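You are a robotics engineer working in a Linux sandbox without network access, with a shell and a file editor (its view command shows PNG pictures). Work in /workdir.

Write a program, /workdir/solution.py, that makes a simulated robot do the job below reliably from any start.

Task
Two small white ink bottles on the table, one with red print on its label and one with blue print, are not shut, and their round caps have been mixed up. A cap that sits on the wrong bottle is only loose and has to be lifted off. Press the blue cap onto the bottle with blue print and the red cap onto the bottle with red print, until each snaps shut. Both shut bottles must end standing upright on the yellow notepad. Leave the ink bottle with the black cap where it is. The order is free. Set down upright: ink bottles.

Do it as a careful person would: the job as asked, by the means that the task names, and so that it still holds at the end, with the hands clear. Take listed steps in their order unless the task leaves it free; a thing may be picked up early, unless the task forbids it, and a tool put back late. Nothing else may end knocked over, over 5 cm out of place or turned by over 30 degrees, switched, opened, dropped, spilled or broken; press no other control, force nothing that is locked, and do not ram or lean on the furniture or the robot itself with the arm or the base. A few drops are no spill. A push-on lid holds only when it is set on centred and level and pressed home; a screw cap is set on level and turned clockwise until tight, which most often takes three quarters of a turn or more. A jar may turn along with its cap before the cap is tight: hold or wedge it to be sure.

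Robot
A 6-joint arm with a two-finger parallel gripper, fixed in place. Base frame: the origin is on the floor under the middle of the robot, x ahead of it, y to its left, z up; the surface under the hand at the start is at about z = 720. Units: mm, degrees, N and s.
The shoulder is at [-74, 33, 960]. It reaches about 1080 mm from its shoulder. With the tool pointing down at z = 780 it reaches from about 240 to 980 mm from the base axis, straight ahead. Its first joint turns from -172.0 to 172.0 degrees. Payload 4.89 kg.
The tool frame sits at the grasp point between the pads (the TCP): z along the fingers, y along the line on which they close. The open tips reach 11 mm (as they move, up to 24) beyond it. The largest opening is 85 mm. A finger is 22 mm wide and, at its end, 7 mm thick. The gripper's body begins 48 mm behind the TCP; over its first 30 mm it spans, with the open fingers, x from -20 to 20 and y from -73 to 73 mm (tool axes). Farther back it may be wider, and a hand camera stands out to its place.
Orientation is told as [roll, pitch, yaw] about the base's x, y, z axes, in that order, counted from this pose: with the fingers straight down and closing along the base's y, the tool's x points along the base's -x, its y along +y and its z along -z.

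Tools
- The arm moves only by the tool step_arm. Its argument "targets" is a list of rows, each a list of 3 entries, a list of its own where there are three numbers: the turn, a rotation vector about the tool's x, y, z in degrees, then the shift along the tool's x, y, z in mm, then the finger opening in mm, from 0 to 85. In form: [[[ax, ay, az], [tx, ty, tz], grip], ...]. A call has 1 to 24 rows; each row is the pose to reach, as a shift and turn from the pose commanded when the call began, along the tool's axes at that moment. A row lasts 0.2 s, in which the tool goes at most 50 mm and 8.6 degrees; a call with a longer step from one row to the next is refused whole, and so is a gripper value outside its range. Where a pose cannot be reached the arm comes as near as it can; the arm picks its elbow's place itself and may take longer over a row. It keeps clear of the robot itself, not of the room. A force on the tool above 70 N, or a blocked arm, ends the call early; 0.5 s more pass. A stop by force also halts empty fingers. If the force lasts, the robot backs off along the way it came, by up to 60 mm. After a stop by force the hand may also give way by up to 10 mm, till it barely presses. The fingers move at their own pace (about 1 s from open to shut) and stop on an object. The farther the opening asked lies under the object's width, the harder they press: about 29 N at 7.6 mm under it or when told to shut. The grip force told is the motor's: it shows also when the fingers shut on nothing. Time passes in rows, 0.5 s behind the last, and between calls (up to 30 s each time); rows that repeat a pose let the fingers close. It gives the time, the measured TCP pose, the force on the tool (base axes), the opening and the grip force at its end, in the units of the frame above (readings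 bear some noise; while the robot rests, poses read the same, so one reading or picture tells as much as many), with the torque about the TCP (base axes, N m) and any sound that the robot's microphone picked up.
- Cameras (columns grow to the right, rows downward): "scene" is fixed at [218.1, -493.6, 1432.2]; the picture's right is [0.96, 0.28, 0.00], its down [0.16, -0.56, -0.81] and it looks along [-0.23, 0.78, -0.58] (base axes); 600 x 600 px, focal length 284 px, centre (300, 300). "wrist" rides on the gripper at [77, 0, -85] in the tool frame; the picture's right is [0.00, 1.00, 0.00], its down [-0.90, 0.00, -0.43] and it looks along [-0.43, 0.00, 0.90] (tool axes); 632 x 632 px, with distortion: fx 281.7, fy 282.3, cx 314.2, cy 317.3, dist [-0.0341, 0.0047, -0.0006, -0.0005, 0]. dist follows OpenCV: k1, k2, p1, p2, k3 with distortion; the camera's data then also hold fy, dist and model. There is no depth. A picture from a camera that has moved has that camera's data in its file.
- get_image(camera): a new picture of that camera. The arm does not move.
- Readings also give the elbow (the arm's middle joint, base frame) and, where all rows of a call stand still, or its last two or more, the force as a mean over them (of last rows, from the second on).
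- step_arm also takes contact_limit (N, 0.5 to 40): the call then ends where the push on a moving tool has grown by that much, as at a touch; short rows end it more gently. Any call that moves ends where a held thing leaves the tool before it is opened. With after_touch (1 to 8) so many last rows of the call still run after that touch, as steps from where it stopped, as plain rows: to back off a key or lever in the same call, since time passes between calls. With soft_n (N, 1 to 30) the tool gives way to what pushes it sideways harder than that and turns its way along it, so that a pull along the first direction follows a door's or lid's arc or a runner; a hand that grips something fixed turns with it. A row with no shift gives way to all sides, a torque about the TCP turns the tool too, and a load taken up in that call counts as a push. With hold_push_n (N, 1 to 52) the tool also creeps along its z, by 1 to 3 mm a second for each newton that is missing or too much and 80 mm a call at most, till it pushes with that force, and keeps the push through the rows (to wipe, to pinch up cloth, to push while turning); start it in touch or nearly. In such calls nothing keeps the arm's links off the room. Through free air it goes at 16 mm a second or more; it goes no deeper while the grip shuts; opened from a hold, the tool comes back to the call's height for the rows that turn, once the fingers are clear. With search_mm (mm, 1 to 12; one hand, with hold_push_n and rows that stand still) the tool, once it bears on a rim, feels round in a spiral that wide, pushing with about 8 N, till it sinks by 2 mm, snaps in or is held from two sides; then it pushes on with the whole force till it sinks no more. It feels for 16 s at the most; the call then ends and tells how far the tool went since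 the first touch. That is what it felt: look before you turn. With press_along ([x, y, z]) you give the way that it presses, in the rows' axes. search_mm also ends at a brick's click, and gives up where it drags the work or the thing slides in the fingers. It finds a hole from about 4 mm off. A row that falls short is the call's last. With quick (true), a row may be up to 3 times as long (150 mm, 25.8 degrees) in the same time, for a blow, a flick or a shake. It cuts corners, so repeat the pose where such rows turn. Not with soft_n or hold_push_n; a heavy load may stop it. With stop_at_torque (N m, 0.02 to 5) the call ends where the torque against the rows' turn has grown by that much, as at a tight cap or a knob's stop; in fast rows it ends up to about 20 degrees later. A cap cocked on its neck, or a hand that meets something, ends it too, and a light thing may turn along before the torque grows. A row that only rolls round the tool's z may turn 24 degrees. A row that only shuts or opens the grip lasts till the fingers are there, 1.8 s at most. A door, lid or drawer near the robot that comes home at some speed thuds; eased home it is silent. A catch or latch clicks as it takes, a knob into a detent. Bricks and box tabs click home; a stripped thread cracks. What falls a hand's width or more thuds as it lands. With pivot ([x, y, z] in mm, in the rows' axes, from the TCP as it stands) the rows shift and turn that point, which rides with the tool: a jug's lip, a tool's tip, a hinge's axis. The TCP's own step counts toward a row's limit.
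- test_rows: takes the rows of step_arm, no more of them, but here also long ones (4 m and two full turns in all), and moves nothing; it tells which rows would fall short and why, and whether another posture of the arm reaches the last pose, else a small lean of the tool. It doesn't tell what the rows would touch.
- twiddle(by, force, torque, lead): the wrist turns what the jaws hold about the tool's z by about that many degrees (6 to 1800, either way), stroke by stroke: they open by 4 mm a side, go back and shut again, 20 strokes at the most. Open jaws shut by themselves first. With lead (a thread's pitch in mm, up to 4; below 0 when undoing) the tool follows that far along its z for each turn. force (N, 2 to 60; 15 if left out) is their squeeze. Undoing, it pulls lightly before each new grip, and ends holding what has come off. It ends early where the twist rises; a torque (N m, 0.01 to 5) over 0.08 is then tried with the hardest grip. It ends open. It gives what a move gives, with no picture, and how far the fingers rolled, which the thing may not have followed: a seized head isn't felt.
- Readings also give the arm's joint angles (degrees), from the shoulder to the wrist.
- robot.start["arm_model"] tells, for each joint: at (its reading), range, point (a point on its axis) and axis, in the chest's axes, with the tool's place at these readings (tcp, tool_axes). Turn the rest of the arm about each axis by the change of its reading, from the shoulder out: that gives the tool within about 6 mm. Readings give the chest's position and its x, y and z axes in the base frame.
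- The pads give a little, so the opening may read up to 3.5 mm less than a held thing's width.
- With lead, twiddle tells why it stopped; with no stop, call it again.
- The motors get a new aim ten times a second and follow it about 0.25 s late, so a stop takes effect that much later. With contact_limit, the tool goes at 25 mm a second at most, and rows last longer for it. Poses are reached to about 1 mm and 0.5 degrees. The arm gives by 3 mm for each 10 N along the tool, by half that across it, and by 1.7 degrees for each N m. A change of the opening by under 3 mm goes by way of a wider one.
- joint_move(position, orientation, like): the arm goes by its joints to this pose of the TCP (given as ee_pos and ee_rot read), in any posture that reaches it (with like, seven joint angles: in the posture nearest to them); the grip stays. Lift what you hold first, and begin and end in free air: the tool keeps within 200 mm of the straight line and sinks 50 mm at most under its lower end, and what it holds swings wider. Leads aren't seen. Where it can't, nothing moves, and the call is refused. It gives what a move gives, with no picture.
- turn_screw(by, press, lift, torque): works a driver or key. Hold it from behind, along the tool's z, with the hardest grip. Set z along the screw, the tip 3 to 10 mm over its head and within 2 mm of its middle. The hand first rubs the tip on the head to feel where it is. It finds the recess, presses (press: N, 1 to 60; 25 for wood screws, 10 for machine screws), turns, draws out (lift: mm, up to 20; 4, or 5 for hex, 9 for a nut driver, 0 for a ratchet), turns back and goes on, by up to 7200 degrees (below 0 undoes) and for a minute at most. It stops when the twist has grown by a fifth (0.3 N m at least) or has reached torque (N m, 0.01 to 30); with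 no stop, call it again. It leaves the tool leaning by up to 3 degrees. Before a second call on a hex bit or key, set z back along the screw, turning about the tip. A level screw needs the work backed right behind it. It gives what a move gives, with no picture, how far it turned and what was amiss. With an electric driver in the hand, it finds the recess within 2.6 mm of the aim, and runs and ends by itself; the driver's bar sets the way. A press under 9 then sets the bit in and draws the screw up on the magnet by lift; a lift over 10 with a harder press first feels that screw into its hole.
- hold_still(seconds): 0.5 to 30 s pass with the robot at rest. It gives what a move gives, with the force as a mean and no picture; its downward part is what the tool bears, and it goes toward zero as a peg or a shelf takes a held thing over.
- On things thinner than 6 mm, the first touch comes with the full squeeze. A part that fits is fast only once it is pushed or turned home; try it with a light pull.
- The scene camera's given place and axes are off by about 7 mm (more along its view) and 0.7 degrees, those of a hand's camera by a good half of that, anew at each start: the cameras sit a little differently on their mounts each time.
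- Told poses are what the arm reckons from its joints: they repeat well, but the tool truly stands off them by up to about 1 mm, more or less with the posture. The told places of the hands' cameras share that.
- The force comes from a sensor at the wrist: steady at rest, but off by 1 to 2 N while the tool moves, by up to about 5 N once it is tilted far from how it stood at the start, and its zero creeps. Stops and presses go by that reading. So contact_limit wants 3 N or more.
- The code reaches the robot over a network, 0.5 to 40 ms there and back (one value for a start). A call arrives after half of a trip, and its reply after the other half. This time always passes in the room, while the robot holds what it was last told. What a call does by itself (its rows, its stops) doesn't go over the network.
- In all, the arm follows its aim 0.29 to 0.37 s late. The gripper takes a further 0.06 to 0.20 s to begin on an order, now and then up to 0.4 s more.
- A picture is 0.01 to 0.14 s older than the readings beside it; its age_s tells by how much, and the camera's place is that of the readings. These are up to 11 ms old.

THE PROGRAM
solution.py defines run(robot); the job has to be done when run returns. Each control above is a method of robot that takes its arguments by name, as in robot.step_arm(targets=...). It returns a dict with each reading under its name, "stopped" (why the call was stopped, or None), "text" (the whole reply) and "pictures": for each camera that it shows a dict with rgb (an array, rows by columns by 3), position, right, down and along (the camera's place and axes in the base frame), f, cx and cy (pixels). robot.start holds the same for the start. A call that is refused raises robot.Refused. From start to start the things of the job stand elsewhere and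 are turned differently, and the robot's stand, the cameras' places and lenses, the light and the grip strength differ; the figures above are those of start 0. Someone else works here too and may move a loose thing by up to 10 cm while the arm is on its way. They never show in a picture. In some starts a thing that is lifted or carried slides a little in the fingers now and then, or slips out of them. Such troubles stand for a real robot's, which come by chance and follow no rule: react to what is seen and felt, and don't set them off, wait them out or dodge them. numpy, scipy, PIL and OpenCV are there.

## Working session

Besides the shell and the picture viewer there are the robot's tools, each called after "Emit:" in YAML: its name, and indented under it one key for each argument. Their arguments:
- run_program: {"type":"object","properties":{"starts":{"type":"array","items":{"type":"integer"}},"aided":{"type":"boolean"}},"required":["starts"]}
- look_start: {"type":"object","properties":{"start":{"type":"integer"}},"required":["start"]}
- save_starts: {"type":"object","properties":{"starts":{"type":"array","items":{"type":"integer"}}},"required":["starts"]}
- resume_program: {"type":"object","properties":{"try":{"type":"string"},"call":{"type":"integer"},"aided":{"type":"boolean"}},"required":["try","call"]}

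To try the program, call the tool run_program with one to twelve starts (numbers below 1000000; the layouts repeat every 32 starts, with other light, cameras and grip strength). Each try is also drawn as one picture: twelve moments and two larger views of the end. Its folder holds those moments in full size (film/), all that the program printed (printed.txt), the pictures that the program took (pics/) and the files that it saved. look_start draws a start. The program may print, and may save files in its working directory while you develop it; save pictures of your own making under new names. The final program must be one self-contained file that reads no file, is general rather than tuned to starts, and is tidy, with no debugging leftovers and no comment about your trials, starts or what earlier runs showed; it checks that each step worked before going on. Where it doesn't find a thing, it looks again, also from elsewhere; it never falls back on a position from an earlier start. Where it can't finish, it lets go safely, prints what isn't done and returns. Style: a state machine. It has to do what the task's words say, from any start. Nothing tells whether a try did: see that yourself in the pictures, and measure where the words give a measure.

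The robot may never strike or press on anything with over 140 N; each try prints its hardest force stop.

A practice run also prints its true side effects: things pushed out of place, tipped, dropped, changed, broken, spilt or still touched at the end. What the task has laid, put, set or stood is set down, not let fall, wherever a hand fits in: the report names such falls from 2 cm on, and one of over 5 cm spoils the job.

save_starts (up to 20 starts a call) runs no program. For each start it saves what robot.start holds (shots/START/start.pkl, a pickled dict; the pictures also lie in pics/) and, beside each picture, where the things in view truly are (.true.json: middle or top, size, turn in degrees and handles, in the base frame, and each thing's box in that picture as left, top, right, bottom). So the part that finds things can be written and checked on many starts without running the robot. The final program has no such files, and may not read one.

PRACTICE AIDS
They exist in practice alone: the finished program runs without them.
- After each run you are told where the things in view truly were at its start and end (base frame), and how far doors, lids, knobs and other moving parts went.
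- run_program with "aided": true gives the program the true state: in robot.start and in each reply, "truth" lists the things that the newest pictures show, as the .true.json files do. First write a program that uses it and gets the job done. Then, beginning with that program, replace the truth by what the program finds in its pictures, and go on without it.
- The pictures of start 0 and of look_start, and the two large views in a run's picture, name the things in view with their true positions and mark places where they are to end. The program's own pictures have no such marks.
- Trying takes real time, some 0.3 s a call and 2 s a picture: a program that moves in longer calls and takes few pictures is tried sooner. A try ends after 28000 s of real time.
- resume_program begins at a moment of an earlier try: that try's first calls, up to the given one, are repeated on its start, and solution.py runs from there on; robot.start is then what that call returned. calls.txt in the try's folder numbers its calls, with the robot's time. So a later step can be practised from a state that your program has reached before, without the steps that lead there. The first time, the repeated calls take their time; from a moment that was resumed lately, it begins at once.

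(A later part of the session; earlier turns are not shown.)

View /tmp/a12.png

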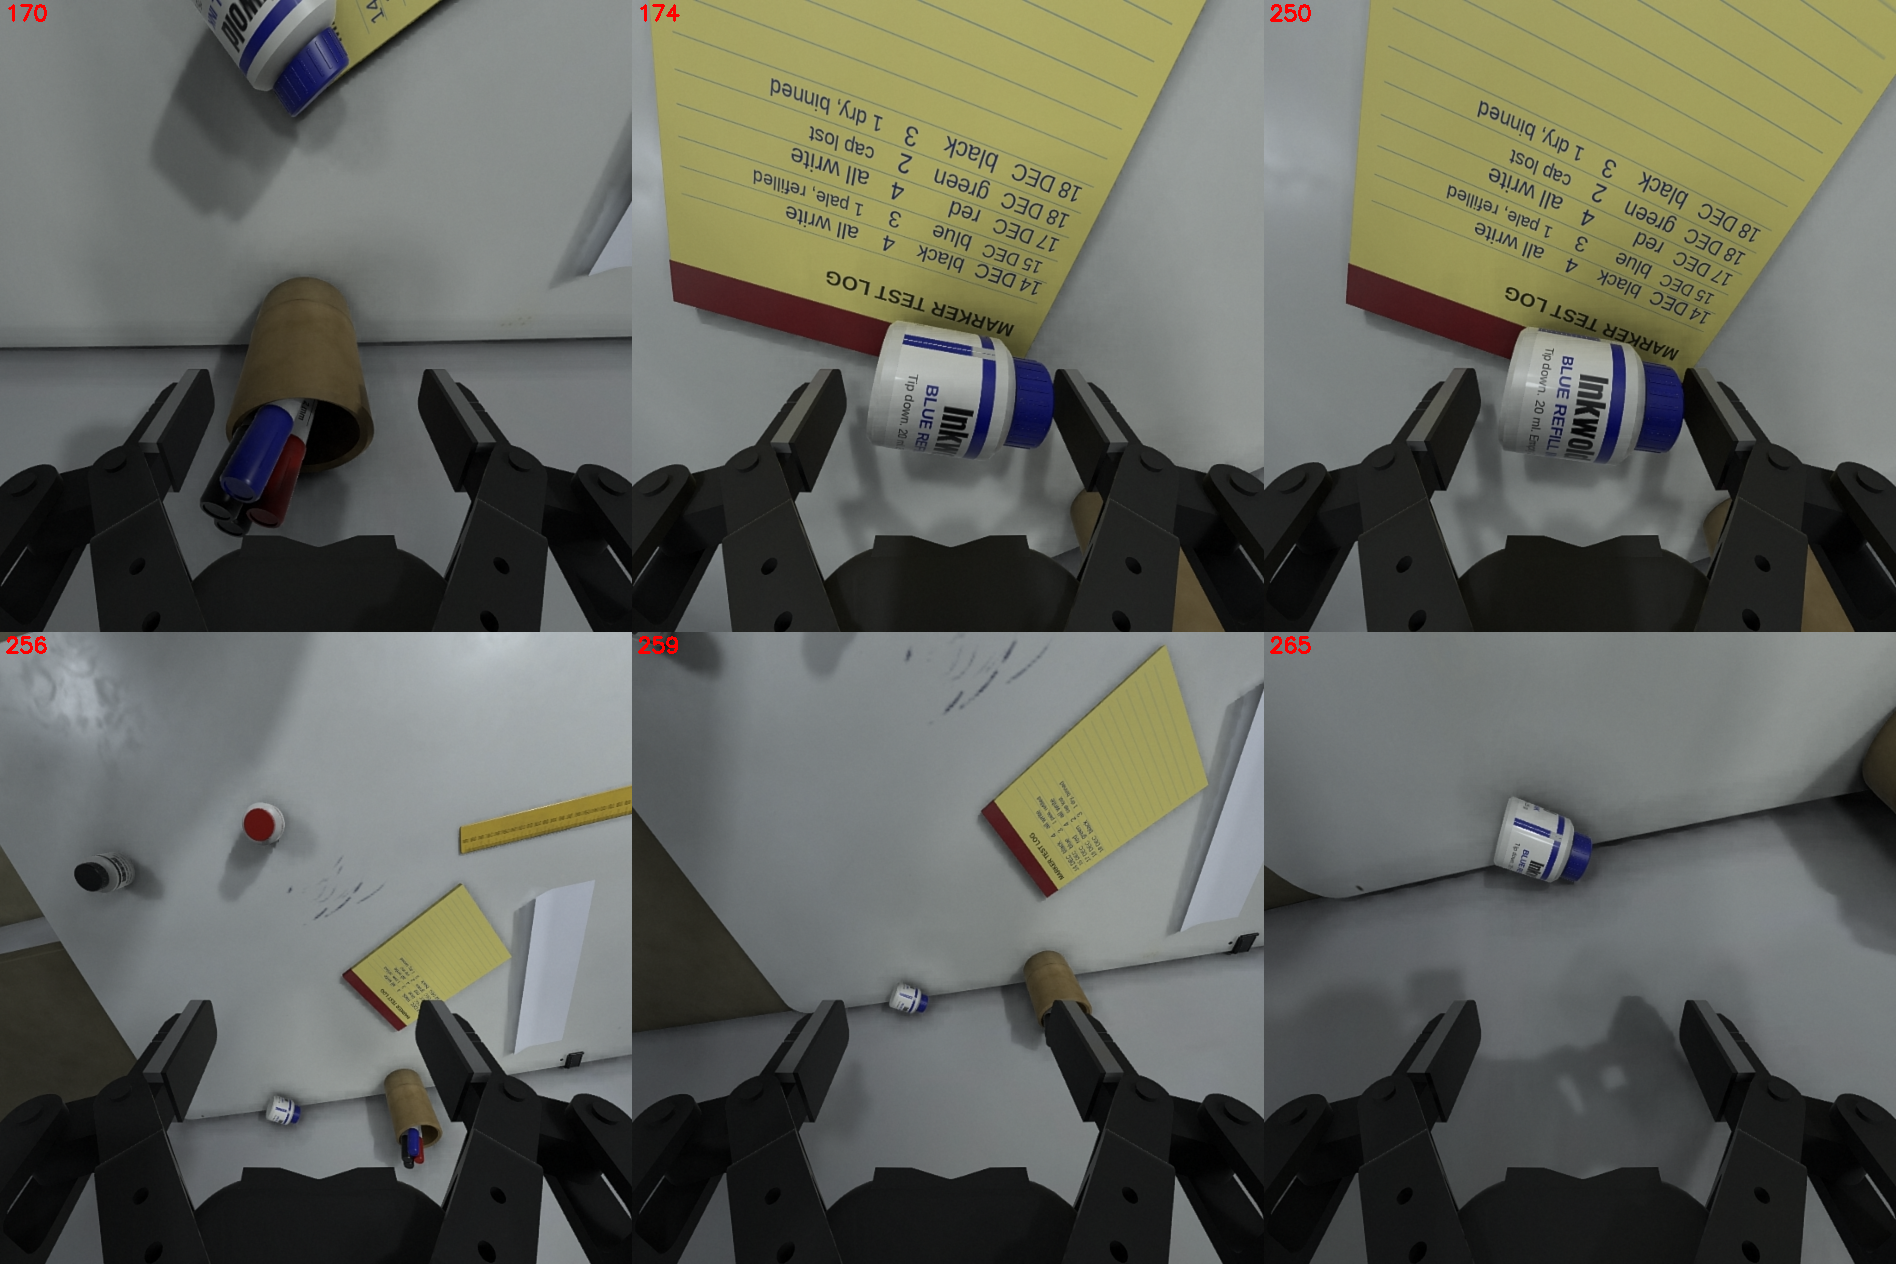

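View /tmp/a22.png

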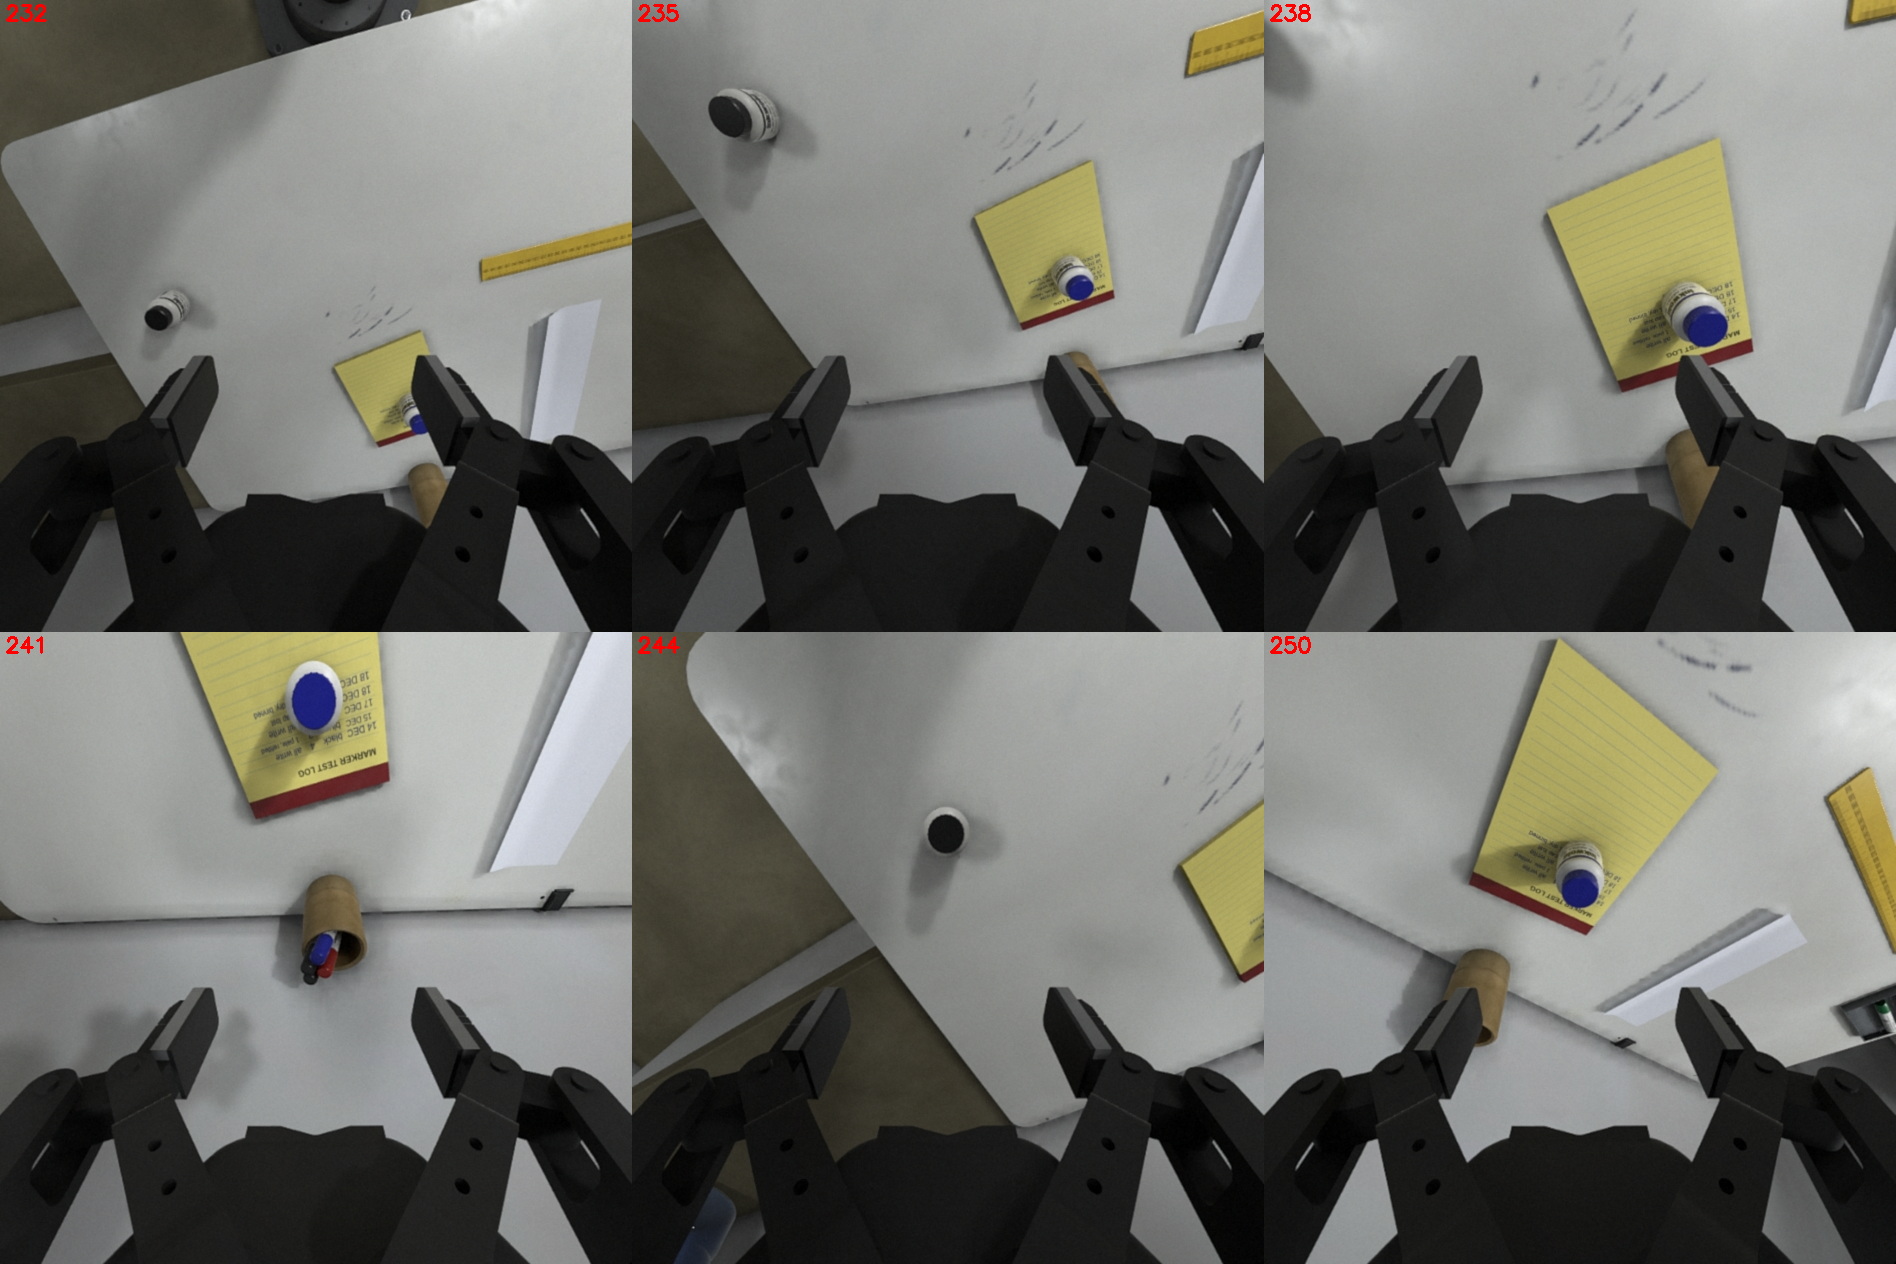

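```bash
cd /workdir && wc -l dev/p*.py && cat dev/p1_vision.py
```

```text
  617 dev/p1_vision.py
  205 dev/p2_arm.py
  771 dev/p3_job.py
   19 dev/pics.py
 1612 total
"""Shut the red and the blue ink bottle with their own caps and stand both on the notepad.

The job is a state machine (class Job):

    survey -> calibrate -> plan
    plan -> take_cap -> plan                    a cap, off the table or off the wrong bottle
    plan -> set_cap -> press_cap -> plan        the held cap, onto its own bottle
    plan -> park_cap -> plan                    the held cap, where it can't go on as it is
    plan -> push_cap -> plan                    a cap that is on but hasn't snapped
    plan -> take_bottle -> carry_bottle -> plan
    plan -> raise_bottle -> survey              a shut bottle that has toppled
    plan -> verify -> end
    any trouble -> recover -> survey, and after too many: give_up -> end

Lengths are in mm, angles in degrees and forces in N, all in the robot's base frame.
"""
import contextlib
import heapq
import itertools
from collections import Counter, namedtuple
from dataclasses import dataclass, field, replace

import cv2
import numpy as np
from scipy import ndimage
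from scipy.optimize import least_squares
from scipy.spatial.transform import Rotation

# ---------------------------------------------------------------- the things of the job

COLOURS = ("blue", "red")
TABLE_Z = 720.0
PAD_THICKNESS = 8.0
PAD_PAGE = (147.0, 189.0)       # the yellow page, without its binding
CAP_RADIUS = 16.0
CAP_HEIGHT = 13.4
BOTTLE_RADIUS = 22.0
MOUTH_RADIUS = 10.0
RIM_HEIGHT = 56.0               # of an open bottle
CAPPED_HEIGHT = 58.5
BAND_HEIGHT = 34.0              # of the coloured band round the label

UP = np.array([0.0, 0.0, 1.0])
FINGER_HALF_WIDTH = 11.0


def tip_length(opening):
    """How far the fingertips reach beyond the TCP at this opening."""
    return float(np.interp(opening, (0, 32, 44, 60, 85), (24.0, 23.5, 21.9, 18.9, 10.7)))


def heading(angle):
    """The level unit vector(s) at this angle from the base's x."""
    angle = np.radians(angle)
    return np.stack([np.cos(angle), np.sin(angle), np.zeros_like(angle)], -1)


def bearing(vector):
    return float(np.degrees(np.arctan2(vector[1], vector[0])))


def gap(a, b):
    """The level distance between two points."""
    return float(np.hypot(a[0] - b[0], a[1] - b[1]))


def at_height(point, z):
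    return np.array([point[0], point[1], z])


def turn(vector):
    return Rotation.from_rotvec(vector, degrees=True).as_matrix()


def axes_along(axis):
    """Some right-handed axes whose z is this unit vector."""
    across = np.cross(axis, np.eye(3)[np.argmin(np.abs(axis))])
    across /= np.linalg.norm(across)
    return np.column_stack([np.cross(across, axis), across, axis])


@dataclass
class Thing:
    """A loose cap, a capped bottle or an open bottle."""
    top: np.ndarray             # middle of the cap's closed face, or of the open mouth
    cap: str = None             # the cap's colour; None for an open bottle
    is_bottle: bool = False
    label: str = None           # the colour of a bottle's print, once it has been read
    axis: np.ndarray = field(default_factory=UP.copy)       # points out of the cap's closed face

    @property
    def middle(self):
        return self.top - self.axis * CAP_HEIGHT / 2

    @property
    def lean(self):
        """0 for an upright cap, 90 for one on its side, 180 for one upside down."""
        return float(np.degrees(np.arccos(np.clip(self.axis[2], -1, 1))))

    @property
    def is_level(self):
        return abs(self.axis[2]) > 0.995

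    @property
    def has_tumbled(self):
        return not self.is_bottle and self.lean > 35

    @property
    def has_toppled(self):
        return self.is_bottle and self.lean > 80

    @property
    def grip(self):
        """Where the fingers take it: by the cap, or by the body if it is a toppled bottle."""
        return self.top - self.axis * CAPPED_HEIGHT / 2 if self.has_toppled else self.middle

    @property
    def opening(self):
        """How wide the fingers are as they come down round it."""
        return 85.0 if self.has_toppled else 52.0

    @property
    def height(self):
        """Of `top`, over what the thing stands or lies on."""
        if self.has_toppled:
            return BOTTLE_RADIUS
        if self.is_bottle:
            return CAPPED_HEIGHT if self.cap else RIM_HEIGHT
        return CAP_RADIUS * np.hypot(*self.axis[:2]) + CAP_HEIGHT * max(self.axis[2], 0.0)

    def turned_over(self):
        return replace(self, top=self.top - self.axis * CAP_HEIGHT, axis=-self.axis)


@dataclass
class Pad:
    middle: np.ndarray
    half_size: np.ndarray
    axes: np.ndarray            # rows: the level directions of its two sides
    whole: bool                 # whether all four of its edges showed
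    share: float                # how much of its area showed

    def margin(self, point):
        """How far a point lies inside the page's edge (below 0: outside)."""
        local = (np.asarray(point)[..., :2] - self.middle[:2]) @ self.axes.T
        return np.min(self.half_size - np.abs(local), axis=-1)


# ---------------------------------------------------------------- pictures

class View:
    """A picture with the geometry that links it to the room.

    `mount` is the camera's true place against its told one (shift, then rotation vector, in the
    camera's axes). It is shared between views, so that calibrating it improves them all.
    `hand` is (position, axes, opening, holding) for a camera that looks past the fingers.
    """

    def __init__(self, picture, mount, hand=None):
        self.rgb = self._balanced(picture["rgb"])
        self.mount, self.hand = mount, hand
        left, _, right = np.linalg.svd(
            np.column_stack([picture["right"], picture["down"], picture["along"]]))
        self.told_axes, self.told_eye = left @ right, np.array(picture["position"], float)
        self.focal = np.array([picture["f"], picture.get("fy", picture["f"])])
        self.centre = np.array([picture["cx"], picture["cy"]])
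        self.distortion = np.array(picture.get("dist", np.zeros(5)), float)

    @staticmethod
    def _balanced(rgb):
        """Scale the colours so that the white table reads about (1, 1, 1)."""
        rgb = rgb.astype(np.float32)
        pixels = cv2.blur(rgb, (5, 5))[::4, ::4].reshape(-1, 3)
        pixels = pixels[pixels.min(1) > 0.68 * pixels.max(1)]
        light = pixels.sum(1)
        white = np.median(pixels[light >= np.percentile(light, 70)], axis=0)
        return rgb / np.maximum(white, 1.0)

    @property
    def eye(self):
        return self.told_eye + self.told_axes @ self.mount[:3]

    def _in_camera(self, points, mount):
        return ((points - self.told_eye) @ self.told_axes - mount[:3]) @ turn(mount[3:])

    def project(self, points, mount=None):
        local = self._in_camera(points, self.mount if mount is None else mount)
        depth = np.maximum(local[..., 2], 1.0)
        x, y = np.clip(local[..., 0] / depth, -2, 2), np.clip(local[..., 1] / depth, -2, 2)
        k1, k2, p1, p2, k3 = self.distortion
        r2 = x * x + y * y
        radial = 1 + r2 * (k1 + r2 * (k2 + r2 * k3))
        return self.centre + self.focal * np.stack(
            [x * radial + 2 * p1 * x * y + p2 * (r2 + 2 * x * x),
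             y * radial + 2 * p2 * x * y + p1 * (r2 + 2 * y * y)], -1)

    def unproject(self, pixel, z):
        """The point at height z that shows at this pixel, or None above the horizon."""
        plain = ((np.asarray(pixel, float) - self.centre) / self.focal).reshape(1, 1, 2)
        x, y = cv2.undistortPoints(plain, np.eye(3), self.distortion)[0, 0]
        ray = self.told_axes @ turn(self.mount[3:]) @ np.array([x, y, 1.0])
        return self.eye + ray * (z - self.eye[2]) / ray[2] if ray[2] < -0.05 else None

    def at_level(self, point, z):
        """The point at height z that lies in line with this one."""
        return self.eye + (point - self.eye) * (z - self.eye[2]) / (point[2] - self.eye[2])

    def sees(self, points):
        """Which points lie inside the picture and aren't hidden by the hand."""
        pixels = self.project(points)
        size = np.array(self.rgb.shape[1::-1])
        seen = np.all((pixels > 3) & (pixels < size - 4), axis=-1)
        if self.hand is None:
            return seen
        position, axes, opening, holding = self.hand
        eye, ray = (self.eye - position) @ axes, (points - self.eye) @ axes
        share = (eye[0] - FINGER_HALF_WIDTH) / np.maximum(-ray[..., 0], 1e-6)
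        y, z = eye[1] + share * ray[..., 1], eye[2] + share * ray[..., 2]
        past_tips = z > tip_length(opening) + (14 if holding else 5)
        between_fingers = (np.abs(y) < 0.42 * opening) & (z > -36) & (not holding)
        return seen & (past_tips | between_fingers)

    def colours_at(self, pixels):
        pixels = pixels.astype(np.float32)
        return cv2.remap(self.rgb, pixels[..., 0], pixels[..., 1], cv2.INTER_LINEAR,
                         borderMode=cv2.BORDER_REPLICATE)

    def plan(self, z, middle, reach, cell):
        """The level plane at z as seen from straight above: points, colours, visibility."""
        steps = np.arange(-reach, reach + cell, cell)
        x, y = np.meshgrid(middle[0] + steps, middle[1] + steps)
        points = np.stack([x, y, np.full_like(x, z)], -1)
        return points, self.colours_at(self.project(points)), self.sees(points)


def tint(rgb, colour):
    """How red, blue, yellow or black each pixel is: about 0 for white, up to 1."""
    red, green, blue = rgb[..., 0], rgb[..., 1], rgb[..., 2]
    if colour == "red":
        return (red - np.maximum(green, blue)) / (red + 0.08)
    if colour == "blue":
        return (blue - np.maximum(red, green)) / (blue + 0.08)
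    if colour == "yellow":
        return (green - blue - np.maximum(red - 1.12 * green, 0) * 2) / (green + 0.08)
    return 0.6 - rgb.max(-1)


# ---------------------------------------------------------------- fitting round things

NORMALS = heading(np.arange(0, 360, 6.0))[:, :2]
RING = heading(np.arange(0, 360, 2.0))
# Round shapes as rings of points, counted from the middle of the top face.
CAP_SURFACE = np.vstack([CAP_RADIUS * RING - CAP_HEIGHT * UP, CAP_RADIUS * RING - 1.2 * UP,
                         (CAP_RADIUS - 1.2) * RING])
MOUTH_SURFACE = MOUTH_RADIUS * RING
# Mixes of red, green and blue in which a cap is darker than the table, even than its shadows.
MIXES = {"red": (-0.3, 0.6, 0.4), "blue": (0.4, 0.6, -0.3)}
CHANNELS = {"red": 0, "blue": 2}
GAMMA = 1.6                     # undoes the tone curve, under which a blurred dark shape shrinks


def softened(distances):
    return distances / (1 + (distances / 0.4) ** 2) ** 0.25


class Outline:
    """The edge of a cap (or, with no cap, of an open mouth), traced near where it is expected."""

    def __init__(self, view, cap, top, search, axes=np.eye(3)):
        self.view = view
        surface, mix = CAP_SURFACE if cap else MOUTH_SURFACE, MIXES.get(cap, (0.33, 0.34, 0.33))
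        pixels = view.project(top + surface @ axes.T)
        extreme = np.argmax(pixels @ NORMALS.T, axis=0)
        self.surface = surface[extreme]
        steps = np.arange(-search - 2, search + 2.01, 0.25)
        lines = pixels[extreme, None] + steps[:, None] * NORMALS[:, None]
        sideways = NORMALS[:, None, ::-1] * [-1, 1]
        light = sum(view.colours_at(lines + k * sideways) ** GAMMA @ mix for k in (-1, 0, 1)) / 3
        slope = 4 * ndimage.gaussian_filter1d(light, 2.5, axis=1, order=1)
        rows, peak = np.arange(len(NORMALS)), np.argmax(slope[:, 8:-8], axis=1) + 8
        before, best, after = (slope[rows, peak + k] for k in (-1, 0, 1))
        shift = 0.5 * (before - after) / np.minimum(before - 2 * best + after, -1e-9)
        found = steps[peak] + 0.25 * np.clip(shift, -1, 1)
        self.edge = pixels[extreme] + found[:, None] * NORMALS
        self.weight = np.clip((best - 0.02) / 0.08, 0, 1) * (best >= np.maximum(before, after))

    def distances(self, top, axes=np.eye(3), mount=None):
        """From the traced edge out to the outline of the shape placed like this, in pixels."""
        pixels = self.view.project(top + self.surface @ axes.T, mount)
        return np.sum((pixels - self.edge) * NORMALS, axis=1)

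    def errors(self, top, axes=np.eye(3), mount=None):
        """The distances for a least-squares fit, with faint and stray edges counting little."""
        return self.weight * softened(self.distances(top, axes, mount))

    def support(self, top, axes=np.eye(3), play=0.9):
        """The share of the outline along which the picture has a matching edge."""
        return float(np.mean((self.weight > 0.15) & (np.abs(self.distances(top, axes)) < play)))


def solve(errors, guess):
    """The values near the guess that make the listed errors smallest."""
    change = least_squares(lambda step: np.concatenate(errors(guess + step)),
                           np.zeros(len(guess)), ftol=1e-4, max_nfev=30).x
    return guess + change


def fit_round(views, guess, height_play, searches, may_lean=False):
    """Fit a cap or mouth to its edges: (the thing, its least support in any of the pictures)."""
    first_axes = axes_along(guess.axis)

    def placed(values):
        return values[:3], first_axes @ turn([*values[3:], 0]) if may_lean else first_axes

    values = np.append(guess.top, [0.0, 0.0] * may_lean)
    for search in searches:
        top, axes = placed(values)
        outlines = [Outline(view, guess.cap, top, search, axes) for view in views]
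        values = solve(lambda trial: [outline.errors(*placed(trial)) for outline in outlines]
                       + [[(trial[2] - guess.top[2]) / height_play], trial[3:] / 60], values)
    top, axes = placed(values)
    play = 0.9 if guess.cap and not may_lean else 1.5
    return (replace(guess, top=top, axis=axes[:, 2]),
            min(outline.support(top, axes, play) for outline in outlines))


Patch = namedtuple("Patch", "middle thickness extent")


def find_patches(view, colour):
    """The patches of a colour, without thin lines, measured in pixels.

    `middle` and `thickness` tell of the thickest part, `extent` how far it reaches along NORMALS.
    """
    mask = (tint(cv2.GaussianBlur(view.rgb, (0, 0), 1.0), colour) > 0.2).astype(np.uint8)
    mask = ndimage.binary_fill_holes(cv2.morphologyEx(mask, cv2.MORPH_CLOSE, np.ones((3, 3))))
    depth = ndimage.distance_transform_edt(mask)
    from_core, nearest = ndimage.distance_transform_edt(depth <= 3, return_indices=True)
    cores, count = ndimage.label(depth > 3)
    labels = cores[tuple(nearest)] * (mask & (from_core < 5))
    patches = []
    for label in range(1, count + 1):
        pixels, depths = np.argwhere(labels == label)[:, ::-1], depth[labels == label]
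        patches.append(Patch(pixels[depths > 0.7 * depths.max()].mean(axis=0), depths.max(),
                             np.max(pixels @ NORMALS.T, axis=0) + 0.2))
    return patches


def fit_patches(views, patches, guess):
    """Fit a cap that may lie any way to its patch in each picture: (the cap, whether it fits)."""
    def misfits(middle, axes):
        surface = middle + (CAP_SURFACE[::3] + UP * CAP_HEIGHT / 2) @ axes.T
        return np.array([np.max(view.project(surface) @ NORMALS.T, axis=0) - patch.extent
                         for view, patch in zip(views, patches)])

    fits, sides = [], heading(np.arange(0, 360, 45.0))
    for first in map(axes_along, (guess.axis, *sides[:4], *(0.5 * sides[::2] + 0.866 * UP))):
        values = solve(lambda trial: [*softened(misfits(trial[:3], first @ turn([*trial[3:], 0]))),
                                      [(trial[2] - guess.middle[2]) / 10]],
                       np.append(guess.middle, [0.0, 0.0]))
        middle, axes = values[:3], first @ turn([*values[3:], 0])
        shares = np.abs(misfits(middle, axes)).mean(axis=1) / [p.extent.mean() for p in patches]
        fits.append((shares.max(), middle, axes[:, 2] * np.copysign(1, axes[2, 2])))
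    share, middle, axis = min(fits, key=lambda fit: fit[0])
    return replace(guess, top=middle + axis * CAP_HEIGHT / 2, axis=axis), share < 0.055


def fit_tumbled(views, patches, guess, search):
    """Like fit_round, for a cap that may have tumbled: by its patches, or else by its edges."""
    if all(patches):
        cap, fitting = fit_patches(views, patches, guess)
        if fitting:
            return cap, 1.0
    return fit_round(views, guess, 10.0, (search, search / 2, 2.0, 1.5), may_lean=True)


def patch_of(view, cap):
    return min(find_patches(view, cap.cap), default=None,
               key=lambda patch: gap(patch.middle, view.project(cap.middle)))


def right_way_round(view, cap):
    """The cap with its axis out of its closed face: the open one is darker inside than its rim."""
    if cap.axis @ (view.eye - cap.middle) < 0:
        cap = cap.turned_over()
    ring = RING[None, ::5] @ axes_along(cap.axis).T
    inside, rim = (view.colours_at(view.project(cap.top + radius * ring))[0, :, CHANNELS[cap.cap]]
                   for radius in (10.5, 14.4))
    facing = cap.axis @ (view.eye - cap.top) / np.linalg.norm(view.eye - cap.top)
    if facing < 0.5:
        return cap if cap.axis[2] >= 0 else cap.turned_over()
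    return cap.turned_over() if np.median(inside / np.maximum(rim, 0.02)) < 0.8 else cap


def screened(eye, point, things):
    """Whether a bottle stands in the way of a look at the cap round this point."""
    edge = point + CAP_RADIUS * RING[::15]
    for thing, below in itertools.product(things, (0, 14, 30)):
        z = thing.top[2] - below
        if thing.is_bottle and z > point[2]:
            passing = eye + (edge - eye) * (z - eye[2]) / (point[2] - eye[2])
            if np.min(np.hypot(*(passing - thing.top)[:, :2].T)) < CAP_RADIUS + 6 * (below > 0):
                return True
    return False


# ---------------------------------------------------------------- finding things

def read_label(view, foot):
    """The colour of the band round a bottle that stands here, or None where it doesn't show."""
    toward = heading(bearing(view.eye - foot) + np.linspace(-60, 60, 25))
    points = foot + BOTTLE_RADIUS * toward[:, None] + (BAND_HEIGHT + np.arange(-8, 9))[:, None] * UP
    sight = view.eye - points.mean(axis=1)
    facing = np.sum(sight * toward, axis=1) > 0.12 * np.linalg.norm(sight, axis=1)
    usable = facing & view.sees(points).all(axis=1)
    if usable.sum() < 8:
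        return None
    rgb = view.colours_at(view.project(points[usable]))
    over_green = (rgb[..., ::2] - rgb[..., 1:2]) / (rgb.mean(-1, keepdims=True) + 0.1)
    below = np.minimum.accumulate(over_green, axis=1)
    above = np.minimum.accumulate(over_green[:, ::-1], axis=1)[:, ::-1]
    red, blue = np.median(np.max(over_green - np.maximum(below, above), axis=1), axis=0)
    if max(red, blue) < max(0.08, 2.5 * min(red, blue)):
        return None
    return "red" if red > blue else "blue"


def in_plain_view(view, top, radius):
    drop = view.eye[2] - top[2]
    return (gap(view.eye, top) < 1.5 * drop and np.linalg.norm(view.eye - top) < 620
            and view.sees(top + radius * RING[::15]).all())


def find_caps(view, colour, level_of, tumbled=False):
    """Caps of this colour, lying loose or on a bottle; their size tells which.

    Only level ones are looked for, unless they may have `tumbled`.
    """
    found = []
    for patch in find_patches(view, colour):
        fits = []
        for is_bottle, height in ((False, CAP_HEIGHT), (True, CAPPED_HEIGHT)):
            middle = view.unproject(patch.middle, TABLE_Z + height - CAP_HEIGHT / 2)
            if middle is None or not in_plain_view(view, middle, CAP_RADIUS):
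                continue
            radius = CAP_RADIUS * view.focal[0] / np.linalg.norm(middle - view.eye)
            if not (0.3 if tumbled else 0.6) * radius < patch.thickness < 1.7 * radius:
                continue
            guess = Thing(middle + UP * CAP_HEIGHT / 2, colour, is_bottle)
            search = max(3.0, 0.25 * radius)
            if tumbled:
                cap, support = fit_tumbled([view], [patch], guess, search)
                fitting = support == 1.0 or (support > 0.6 and patch.thickness > radius)
            else:
                cap, support = fit_round([view], guess, 30.0, (search, 2.0, 1.5))
                fitting = support > 0.75
            off_level = abs(cap.top[2] - level_of(cap))
            if fitting and off_level < 25:
                fits.append((off_level, cap))
        if fits:
            found.append(min(fits, key=lambda fit: fit[0])[1])
    return found


def find_mouths(view):
    """Open bottles, by the dark round mouth in its evenly white rim."""
    level, radius = TABLE_Z + RIM_HEIGHT, MOUTH_RADIUS
    reach = min(480.0, 1.5 * (view.eye[2] - level))
    points, rgb, seen = view.plan(level, view.eye, reach, 1.25)
    light = cv2.GaussianBlur(np.log(rgb.mean(-1) + 0.15), (0, 0), 1.0)
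    slope_y, slope_x = np.gradient(light)
    score = np.zeros_like(light)
    for dx, dy in NORMALS[::3]:
        outward = np.clip((slope_x * dx + slope_y * dy) / 0.05, -1, 1)
        score += ndimage.shift(outward, np.round(np.array([-dy, -dx]) * radius / 1.25), order=0)
    score *= seen / len(NORMALS[::3])
    found = []
    for row, column in np.argwhere((score > 0.85) & (score == ndimage.maximum_filter(score, 15))):
        guess = points[row, column]
        if not in_plain_view(view, guess, radius + 3) or any(gap(guess, f.top) < 20 for f in found):
            continue
        bottle, support = fit_round([view], Thing(guess, None, True), 1.0, (3.0, 1.5))
        rim, inside = (view.colours_at(view.project(bottle.top + size * RING[None, ::3]))[0]
                       for size in (radius + 2, radius / 2))
        hue = max(np.median(tint(part, colour)) for part in (rim, inside) for colour in COLOURS)
        dim, bright = np.percentile(rim.mean(1), (5, 90))
        if (support > 0.6 and hue < 0.3 and dim > max(0.3, 0.65 * bright)
                and inside.mean() < 0.7 * rim.mean()):
            found.append(bottle)
    return found


def match_toppled(view, colour, tops, axis):
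    """How well a bottle lying along this axis matches the picture, for each place of its top."""
    axes = axes_along(axis)
    to_eye = bearing((view.eye - tops[0]) @ axes)

    def coloured(radius, angles, *heights):
        shape = np.vstack([radius * heading(to_eye + angles) + (height - CAPPED_HEIGHT) * UP
                           for height in heights])
        rgb = view.colours_at(view.project(tops[:, None] + shape @ axes.T))
        return np.clip(tint(rgb, colour) / 0.4, 0, 1).mean(axis=1)

    front, sides = np.linspace(-55, 55, 11), np.array([-90.0, 90.0])
    return (coloured(CAP_RADIUS, front, 50, 53, 57) * (1 - coloured(CAP_RADIUS + 3, sides, 52, 56))
            * coloured(BOTTLE_RADIUS, front, BAND_HEIGHT)
            * (1 - coloured(BOTTLE_RADIUS, front, BAND_HEIGHT - 5, BAND_HEIGHT + 5)))


def find_toppled(view, colour):
    """The shut bottle of this colour on its side, by its cap and band: a list of one or none."""
    best, found = 0.45, []
    for patch in find_patches(view, colour):
        middle = view.unproject(patch.middle, TABLE_Z + BOTTLE_RADIUS)
        if (middle is None or not in_plain_view(view, middle, CAP_RADIUS)
                or patch.thickness * np.linalg.norm(middle - view.eye) < 4 * view.focal[0]):
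            continue
        for axis in RING[::2]:
            tops = middle + np.mgrid[-8:22, -6:7:2].reshape(2, -1).T @ [axis, np.cross(UP, axis)]
            match = match_toppled(view, colour, tops, axis)
            if match.max() > best:
                best, found = match.max(), [Thing(tops[match.argmax()], colour, True, colour, axis)]
    return found


def label_of(view, bottle, may_lean):
    """A bottle's colour. Under a cap that may lean, the band is sought higher and lower too."""
    foot = at_height(bottle.top - bottle.axis * CAP_HEIGHT, bottle.top[2] - bottle.height)
    rises = (0, -6, 6, -12, 12) if may_lean else (0,)
    return next(filter(None, (read_label(view, foot + rise * UP) for rise in rises)), None)


def find_things(view, level_of, colours, fallen, shut):
    """The bottles and the caps of these colours in plain view.

    The caps of the `fallen` colours may lie any way: along with their bottles, if those are `shut`.
    """
    things = []
    for colour in colours:
        caps = find_caps(view, colour, level_of)
        if colour in fallen and colour in shut and not any(cap.is_bottle for cap in caps):
            caps = find_toppled(view, colour) or caps
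        if colour in fallen and not caps:
            caps = find_caps(view, colour, level_of, tumbled=True)
        things += [cap if cap.is_bottle else right_way_round(view, cap) for cap in caps]
    things += find_mouths(view)
    things += [cap for cap in find_caps(view, "black", level_of)
               if cap.is_bottle and all(gap(cap.top, other.top) > 35 for other in things)]
    for thing in things:
        thing.top = view.at_level(thing.top, level_of(thing))
        if thing.is_bottle and thing.cap != "black":
            thing.label = thing.label or label_of(view, thing, thing.cap in fallen)
    return things


def calibrate(mount, tracks):
    """Fit the camera's mount, in place, to caps that were each seen from several poses.

    Each track is a list of (view, the cap as it was found in that view).
    Returns the mean support of the fitted outlines.
    """
    tops = np.array([np.mean([cap.top for _, cap in track], axis=0) for track in tracks])
    heights = tops[:, 2].copy()
    outlines = [[Outline(view, cap.cap, cap.top, 5.0) for view, cap in track] for track in tracks]

    def errors(values):
        trial, places = values[:6], values[6:].reshape(-1, 3)
        priors = [trial[:3] / 6, trial[3:] / 0.6, places[:, 2] - heights]
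        return [outline.errors(place, mount=trial) for place, traced in zip(places, outlines)
                for outline in traced] + priors

    for search in (4.0, 2.0, 1.5, 1.5):
        values = solve(errors, np.concatenate([mount, tops.ravel()]))
        mount[:], tops = values[:6], values[6:].reshape(-1, 3)
        outlines = [[Outline(view, cap.cap, top, search) for view, cap in track]
                    for track, top in zip(tracks, tops)]
    return float(np.mean([outline.support(top) for top, traced in zip(tops, outlines)
                          for outline in traced]))


def find_pad(view, middle, reach):
    """What shows of the yellow page, or None."""
    cell = 2.0
    points, rgb, seen = view.plan(TABLE_Z + PAD_THICKNESS, middle, reach, cell)
    rgb = cv2.GaussianBlur(rgb, (0, 0), 1.0)
    mask = ((tint(rgb, "yellow") > 0.32) & (rgb[..., 1] > 0.3) & seen).astype(np.uint8)
    for operation in (cv2.MORPH_CLOSE, cv2.MORPH_OPEN):
        mask = cv2.morphologyEx(mask, operation, np.ones((5, 5), np.uint8))
    labels, count = ndimage.label(mask)
    thickness = cell * cv2.distanceTransform(mask, cv2.DIST_L2, 5)
    parts = [points[labels == label][:, :2].astype(np.float32) for label in range(1, count + 1)]
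    pads = []
    for label, page in enumerate(parts, 1):
        if thickness[labels == label].max() < 22:
            continue
        for part in parts[:label - 1] + parts[label:]:
            joined = np.vstack([page, part])
            if np.all(np.sort(cv2.minAreaRect(joined)[1]) < np.add(PAD_PAGE, 6)):
                page = joined
        centre, size, angle = cv2.minAreaRect(page)
        area = len(page) * cell ** 2 / np.prod(PAD_PAGE)
        if 0.15 < area < 1.5 and max(size) < 1.45 * PAD_PAGE[1]:
            whole = np.all(np.abs(np.sort(size) - PAD_PAGE) < 10) and area > 0.5
            pads.append(Pad(at_height(centre, TABLE_Z + PAD_THICKNESS), np.array(size) / 2,
                            heading(np.array([angle, angle + 90.0]))[:, :2], bool(whole), area))
    return max(pads, key=lambda pad: (pad.whole, pad.share), default=None)


def find_clutter(view, middle, reach):
    """Points on the table round a place, and for each how far the table is seen to be bare."""
    cell = 3.0
    points, rgb, seen = view.plan(TABLE_Z, middle, reach, cell)
    rgb = cv2.medianBlur(rgb, 3)
    light = np.log(rgb.mean(-1) + 0.05)
    edges = np.hypot(*np.gradient(cv2.GaussianBlur(light, (0, 0), 1.0))) > 0.05
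    bare = seen & ~edges & (rgb.min(-1) > 0.82 * rgb.max(-1)) & (light > -0.6)
    return points, cell * ndimage.distance_transform_edt(np.pad(bare, 1))[1:-1, 1:-1]
```

```bash
cd /workdir && cat dev/p2_arm.py
```

```text
# ---------------------------------------------------------------- the arm

class Trouble(Exception):
    """A step didn't go as planned; the state machine looks again and carries on from there."""


class OutOfReach(Trouble):
    """The arm can't take the pose that a step needs."""


class Pose(namedtuple("Pose", "position yaw tilt")):
    """A TCP pose. The fingers lean out toward `yaw` by `tilt` and close across that direction."""

    @property
    def axes(self):
        return tool_axes([0.0, -self.tilt, self.yaw])

    def shifted(self, shift):
        return self._replace(position=self.position + shift)


def tool_axes(roll_pitch_yaw):
    return Rotation.from_euler("xyz", roll_pitch_yaw, degrees=True).as_matrix() * [-1, 1, -1]


def turn_between(first, second):
    """The rotation vector, in the first axes, that brings them to the second."""
    return Rotation.from_matrix(first.T @ second).as_rotvec(degrees=True)


def pose_with(local, point, yaw, tilt):
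    """The pose that brings a point given in the tool's axes to a point in the room."""
    return Pose(point - tool_axes([0.0, -tilt, yaw]) @ local, yaw, tilt)


class Arm:
    """Straight moves to absolute poses, and the arm's reach."""

    WRIST_BACK, WRIST_SIDE, WRIST_LINK = 242.0, 133.0, 100.0
    STRETCH = (230.0, 806.0)        # shoulder to wrist, inside the elbow's range
    ROWS, SETTLING_ROWS, ROW_TURN = 22, 2, 8.0

    def __init__(self, robot):
        self.robot, self.reading = robot, robot.start
        self.shoulder = np.add(robot.start["chest position"], robot.start["arm_model"]["point"][0])
        self.opening = float(min(robot.start["grip_width"], 85.0))
        # Rows count from the commanded pose, which is never told: this is the estimate of it.
        self.aim = Pose(self.position, self.reading["ee_rot"][2], self.tilt)
        self.aim_axes = self.axes

    @property
    def position(self):
        return np.array(self.reading["ee_pos"])

    @property
    def axes(self):
        return tool_axes(self.reading["ee_rot"])

    @property
    def tilt(self):
        return -self.reading["ee_rot"][1]

    @property
    def width(self):
        return self.reading["grip_width"]

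    def outward(self, point):
        return bearing(point - self.shoulder)

    def reaches(self, pose, spare=8.0):
        along = pose.axes[:, 2]
        wrist = pose.position - self.WRIST_BACK * along - self.shoulder
        swing = bearing(wrist) - np.degrees(np.arcsin(
            self.WRIST_SIDE / max(np.hypot(wrist[0], wrist[1]), self.WRIST_SIDE)))
        across = heading(swing + 90.0)
        link = np.cross(along, across)
        wrist = wrist - self.WRIST_SIDE * across - self.WRIST_LINK * link / np.linalg.norm(link)
        return (self.STRETCH[0] < np.linalg.norm(wrist) < self.STRETCH[1] - spare
                and abs(swing) < 165 and abs(swing - pose.yaw) < 160)

    def move(self, goal, pace=45.0, contact=None, trust=1.0):
        """Go straight to a pose at `pace` mm a row. Returns whether a contact ended the move.

        `trust` is how far the pose measured at the end replaces the estimate of the commanded one.
        """
        while True:
            start = self.aim
            way, spin, lean = (b - a for a, b in zip(start, goal))
            astray = turn_between(start.axes, self.aim_axes)
            turns = abs(spin) + abs(lean) > 1e-6 or np.linalg.norm(astray) > 3
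            angle = np.hypot(spin, lean) + np.linalg.norm(astray)
            count = max(1, int(np.ceil(max(np.linalg.norm(way) / pace, angle / self.ROW_TURN))))
            rows = []
            for row in range(1, min(count, self.ROWS) + 1):
                pose = Pose(*(a + d * row / count for a, d in zip(start, (way, spin, lean))))
                axes = pose.axes @ turn(astray * (1 - row / count)) if turns else self.aim_axes
                rows.append([turn_between(self.aim_axes, axes).tolist(),
                             (self.aim_axes.T @ (pose.position - start.position)).tolist(),
                             self.opening])
            if contact is None:
                rows += rows[-1:] * self.SETTLING_ROWS
            options = {} if contact is None else {"contact_limit": contact}
            self.reading = self.robot.step_arm(targets=rows, **options)
            stopped = self.reading["stopped"]
            if stopped and contact is not None and "as much as was asked" in stopped:
                share = (self.position - start.position) @ way / (way @ way)
                self.aim = start.shifted(way * np.clip(share, 0, 1))
                return True
            if stopped:
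                self.take_measured()
                raise Trouble(f"a move was stopped ({stopped})")
            if "out of reach" in self.reading["text"]:
                self.take_measured()
                raise OutOfReach("the arm fell short")
            if turns:
                self.aim_axes = self.axes
            self.aim = pose.shifted(trust * (self.position - pose.position))
            if count <= self.ROWS:
                return False

    def take_measured(self):
        yaw = self.aim.yaw + (self.reading["ee_rot"][2] - self.aim.yaw + 180) % 360 - 180
        self.aim, self.aim_axes = Pose(self.position, yaw, self.tilt), self.axes

    def lift(self, rise, **options):
        return self.move(self.aim.shifted(rise * UP), **options)

    def fingers(self, opening):
        self.opening = float(opening)
        self.reading = self.robot.step_arm(targets=[[[0, 0, 0], [0, 0, 0], self.opening]] * 2)

    def settle(self):
        self.reading = self.robot.hold_still(seconds=0.6)

    def lost_hold(self):
        return "left the tool" in (self.reading["stopped"] or "")

    def heard_snap(self):
        return any(line.startswith("heard") and ("snap" in line or "click" in line)
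                   for line in self.reading["text"].splitlines())


# ---------------------------------------------------------------- keeping clear

CAMERA = np.array([77.0, 0.0, -85.0])
CLEAR_Z = TABLE_Z + PAD_THICKNESS + CAPPED_HEIGHT + 12      # over every bottle


def hand_balls(opening):
    """The hand as balls in the tool's axes: (centres, radii)."""
    tip, half = tip_length(opening), opening / 2
    balls = [(*CAMERA, 34.0), (0, 0, -85, 40.0), (0, 0, -150, 50.0)]
    for side in (-1, 1):
        balls += [(x, side * (half + 5), tip - 6, 6.0) for x in (-6, 6)]
        balls += [(0, side * (half + 7), tip - 20, 13.0), (0, side * (half + 12), tip - 40, 17.0),
                  (0, side * (half / 2 + 34), -38, 18.0), (0, side * 55, -64, 20.0)]
    balls = np.array(balls)
    return balls[:, :3], balls[:, 3]


def hand_clearance(pose, opening, things):
    """The least distance between the hand and any of the things."""
    centres, radii = hand_balls(opening)
    centres = pose.position + centres @ pose.axes.T
    least = np.inf
    for thing in things:
        radius = BOTTLE_RADIUS if thing.is_bottle else CAP_RADIUS
        beside = np.hypot(*(centres - thing.top)[:, :2].T) - radius
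        above = centres[:, 2] - thing.top[2]
        least = min(least, np.min(np.hypot(np.maximum(beside, 0), np.maximum(above, 0)) - radii))
    return least


def hovering(pose, opening):
    """The pose, raised as far as it takes for the hand to pass over every bottle."""
    centres, radii = hand_balls(opening)
    lowest = np.min(pose.position[2] + centres @ pose.axes[2] - radii)
    return pose.shifted(UP * max(0.0, CLEAR_Z - lowest))


def route(start, goal, discs):
    """The corners of the shortest level way round discs [(middle, radius)], or None."""
    discs = [(middle[:2], min(radius, gap(middle, start) - 1, gap(middle, goal) - 1))
             for middle, radius in discs]
    nodes = [start[:2], goal[:2]] + [middle + 1.08 * radius * direction
                                     for middle, radius in discs for direction in NORMALS[::5]]

    def free(a, b):
        way = b - a
        return all(gap(middle, a + way * np.clip((middle - a) @ way / (way @ way + 1e-9), 0, 1))
                   >= radius for middle, radius in discs)

    queue, reached = [(0.0, [0])], set()
    while queue:
        length, path = heapq.heappop(queue)
        if path[-1] == 1:
            return [nodes[index] for index in path[1:]]
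        if path[-1] not in reached:
            reached.add(path[-1])
            for index, node in enumerate(nodes):
                if index not in reached and free(nodes[path[-1]], node):
                    heapq.heappush(queue, (length + gap(nodes[path[-1]], node) + 5, path + [index]))
    return None
```

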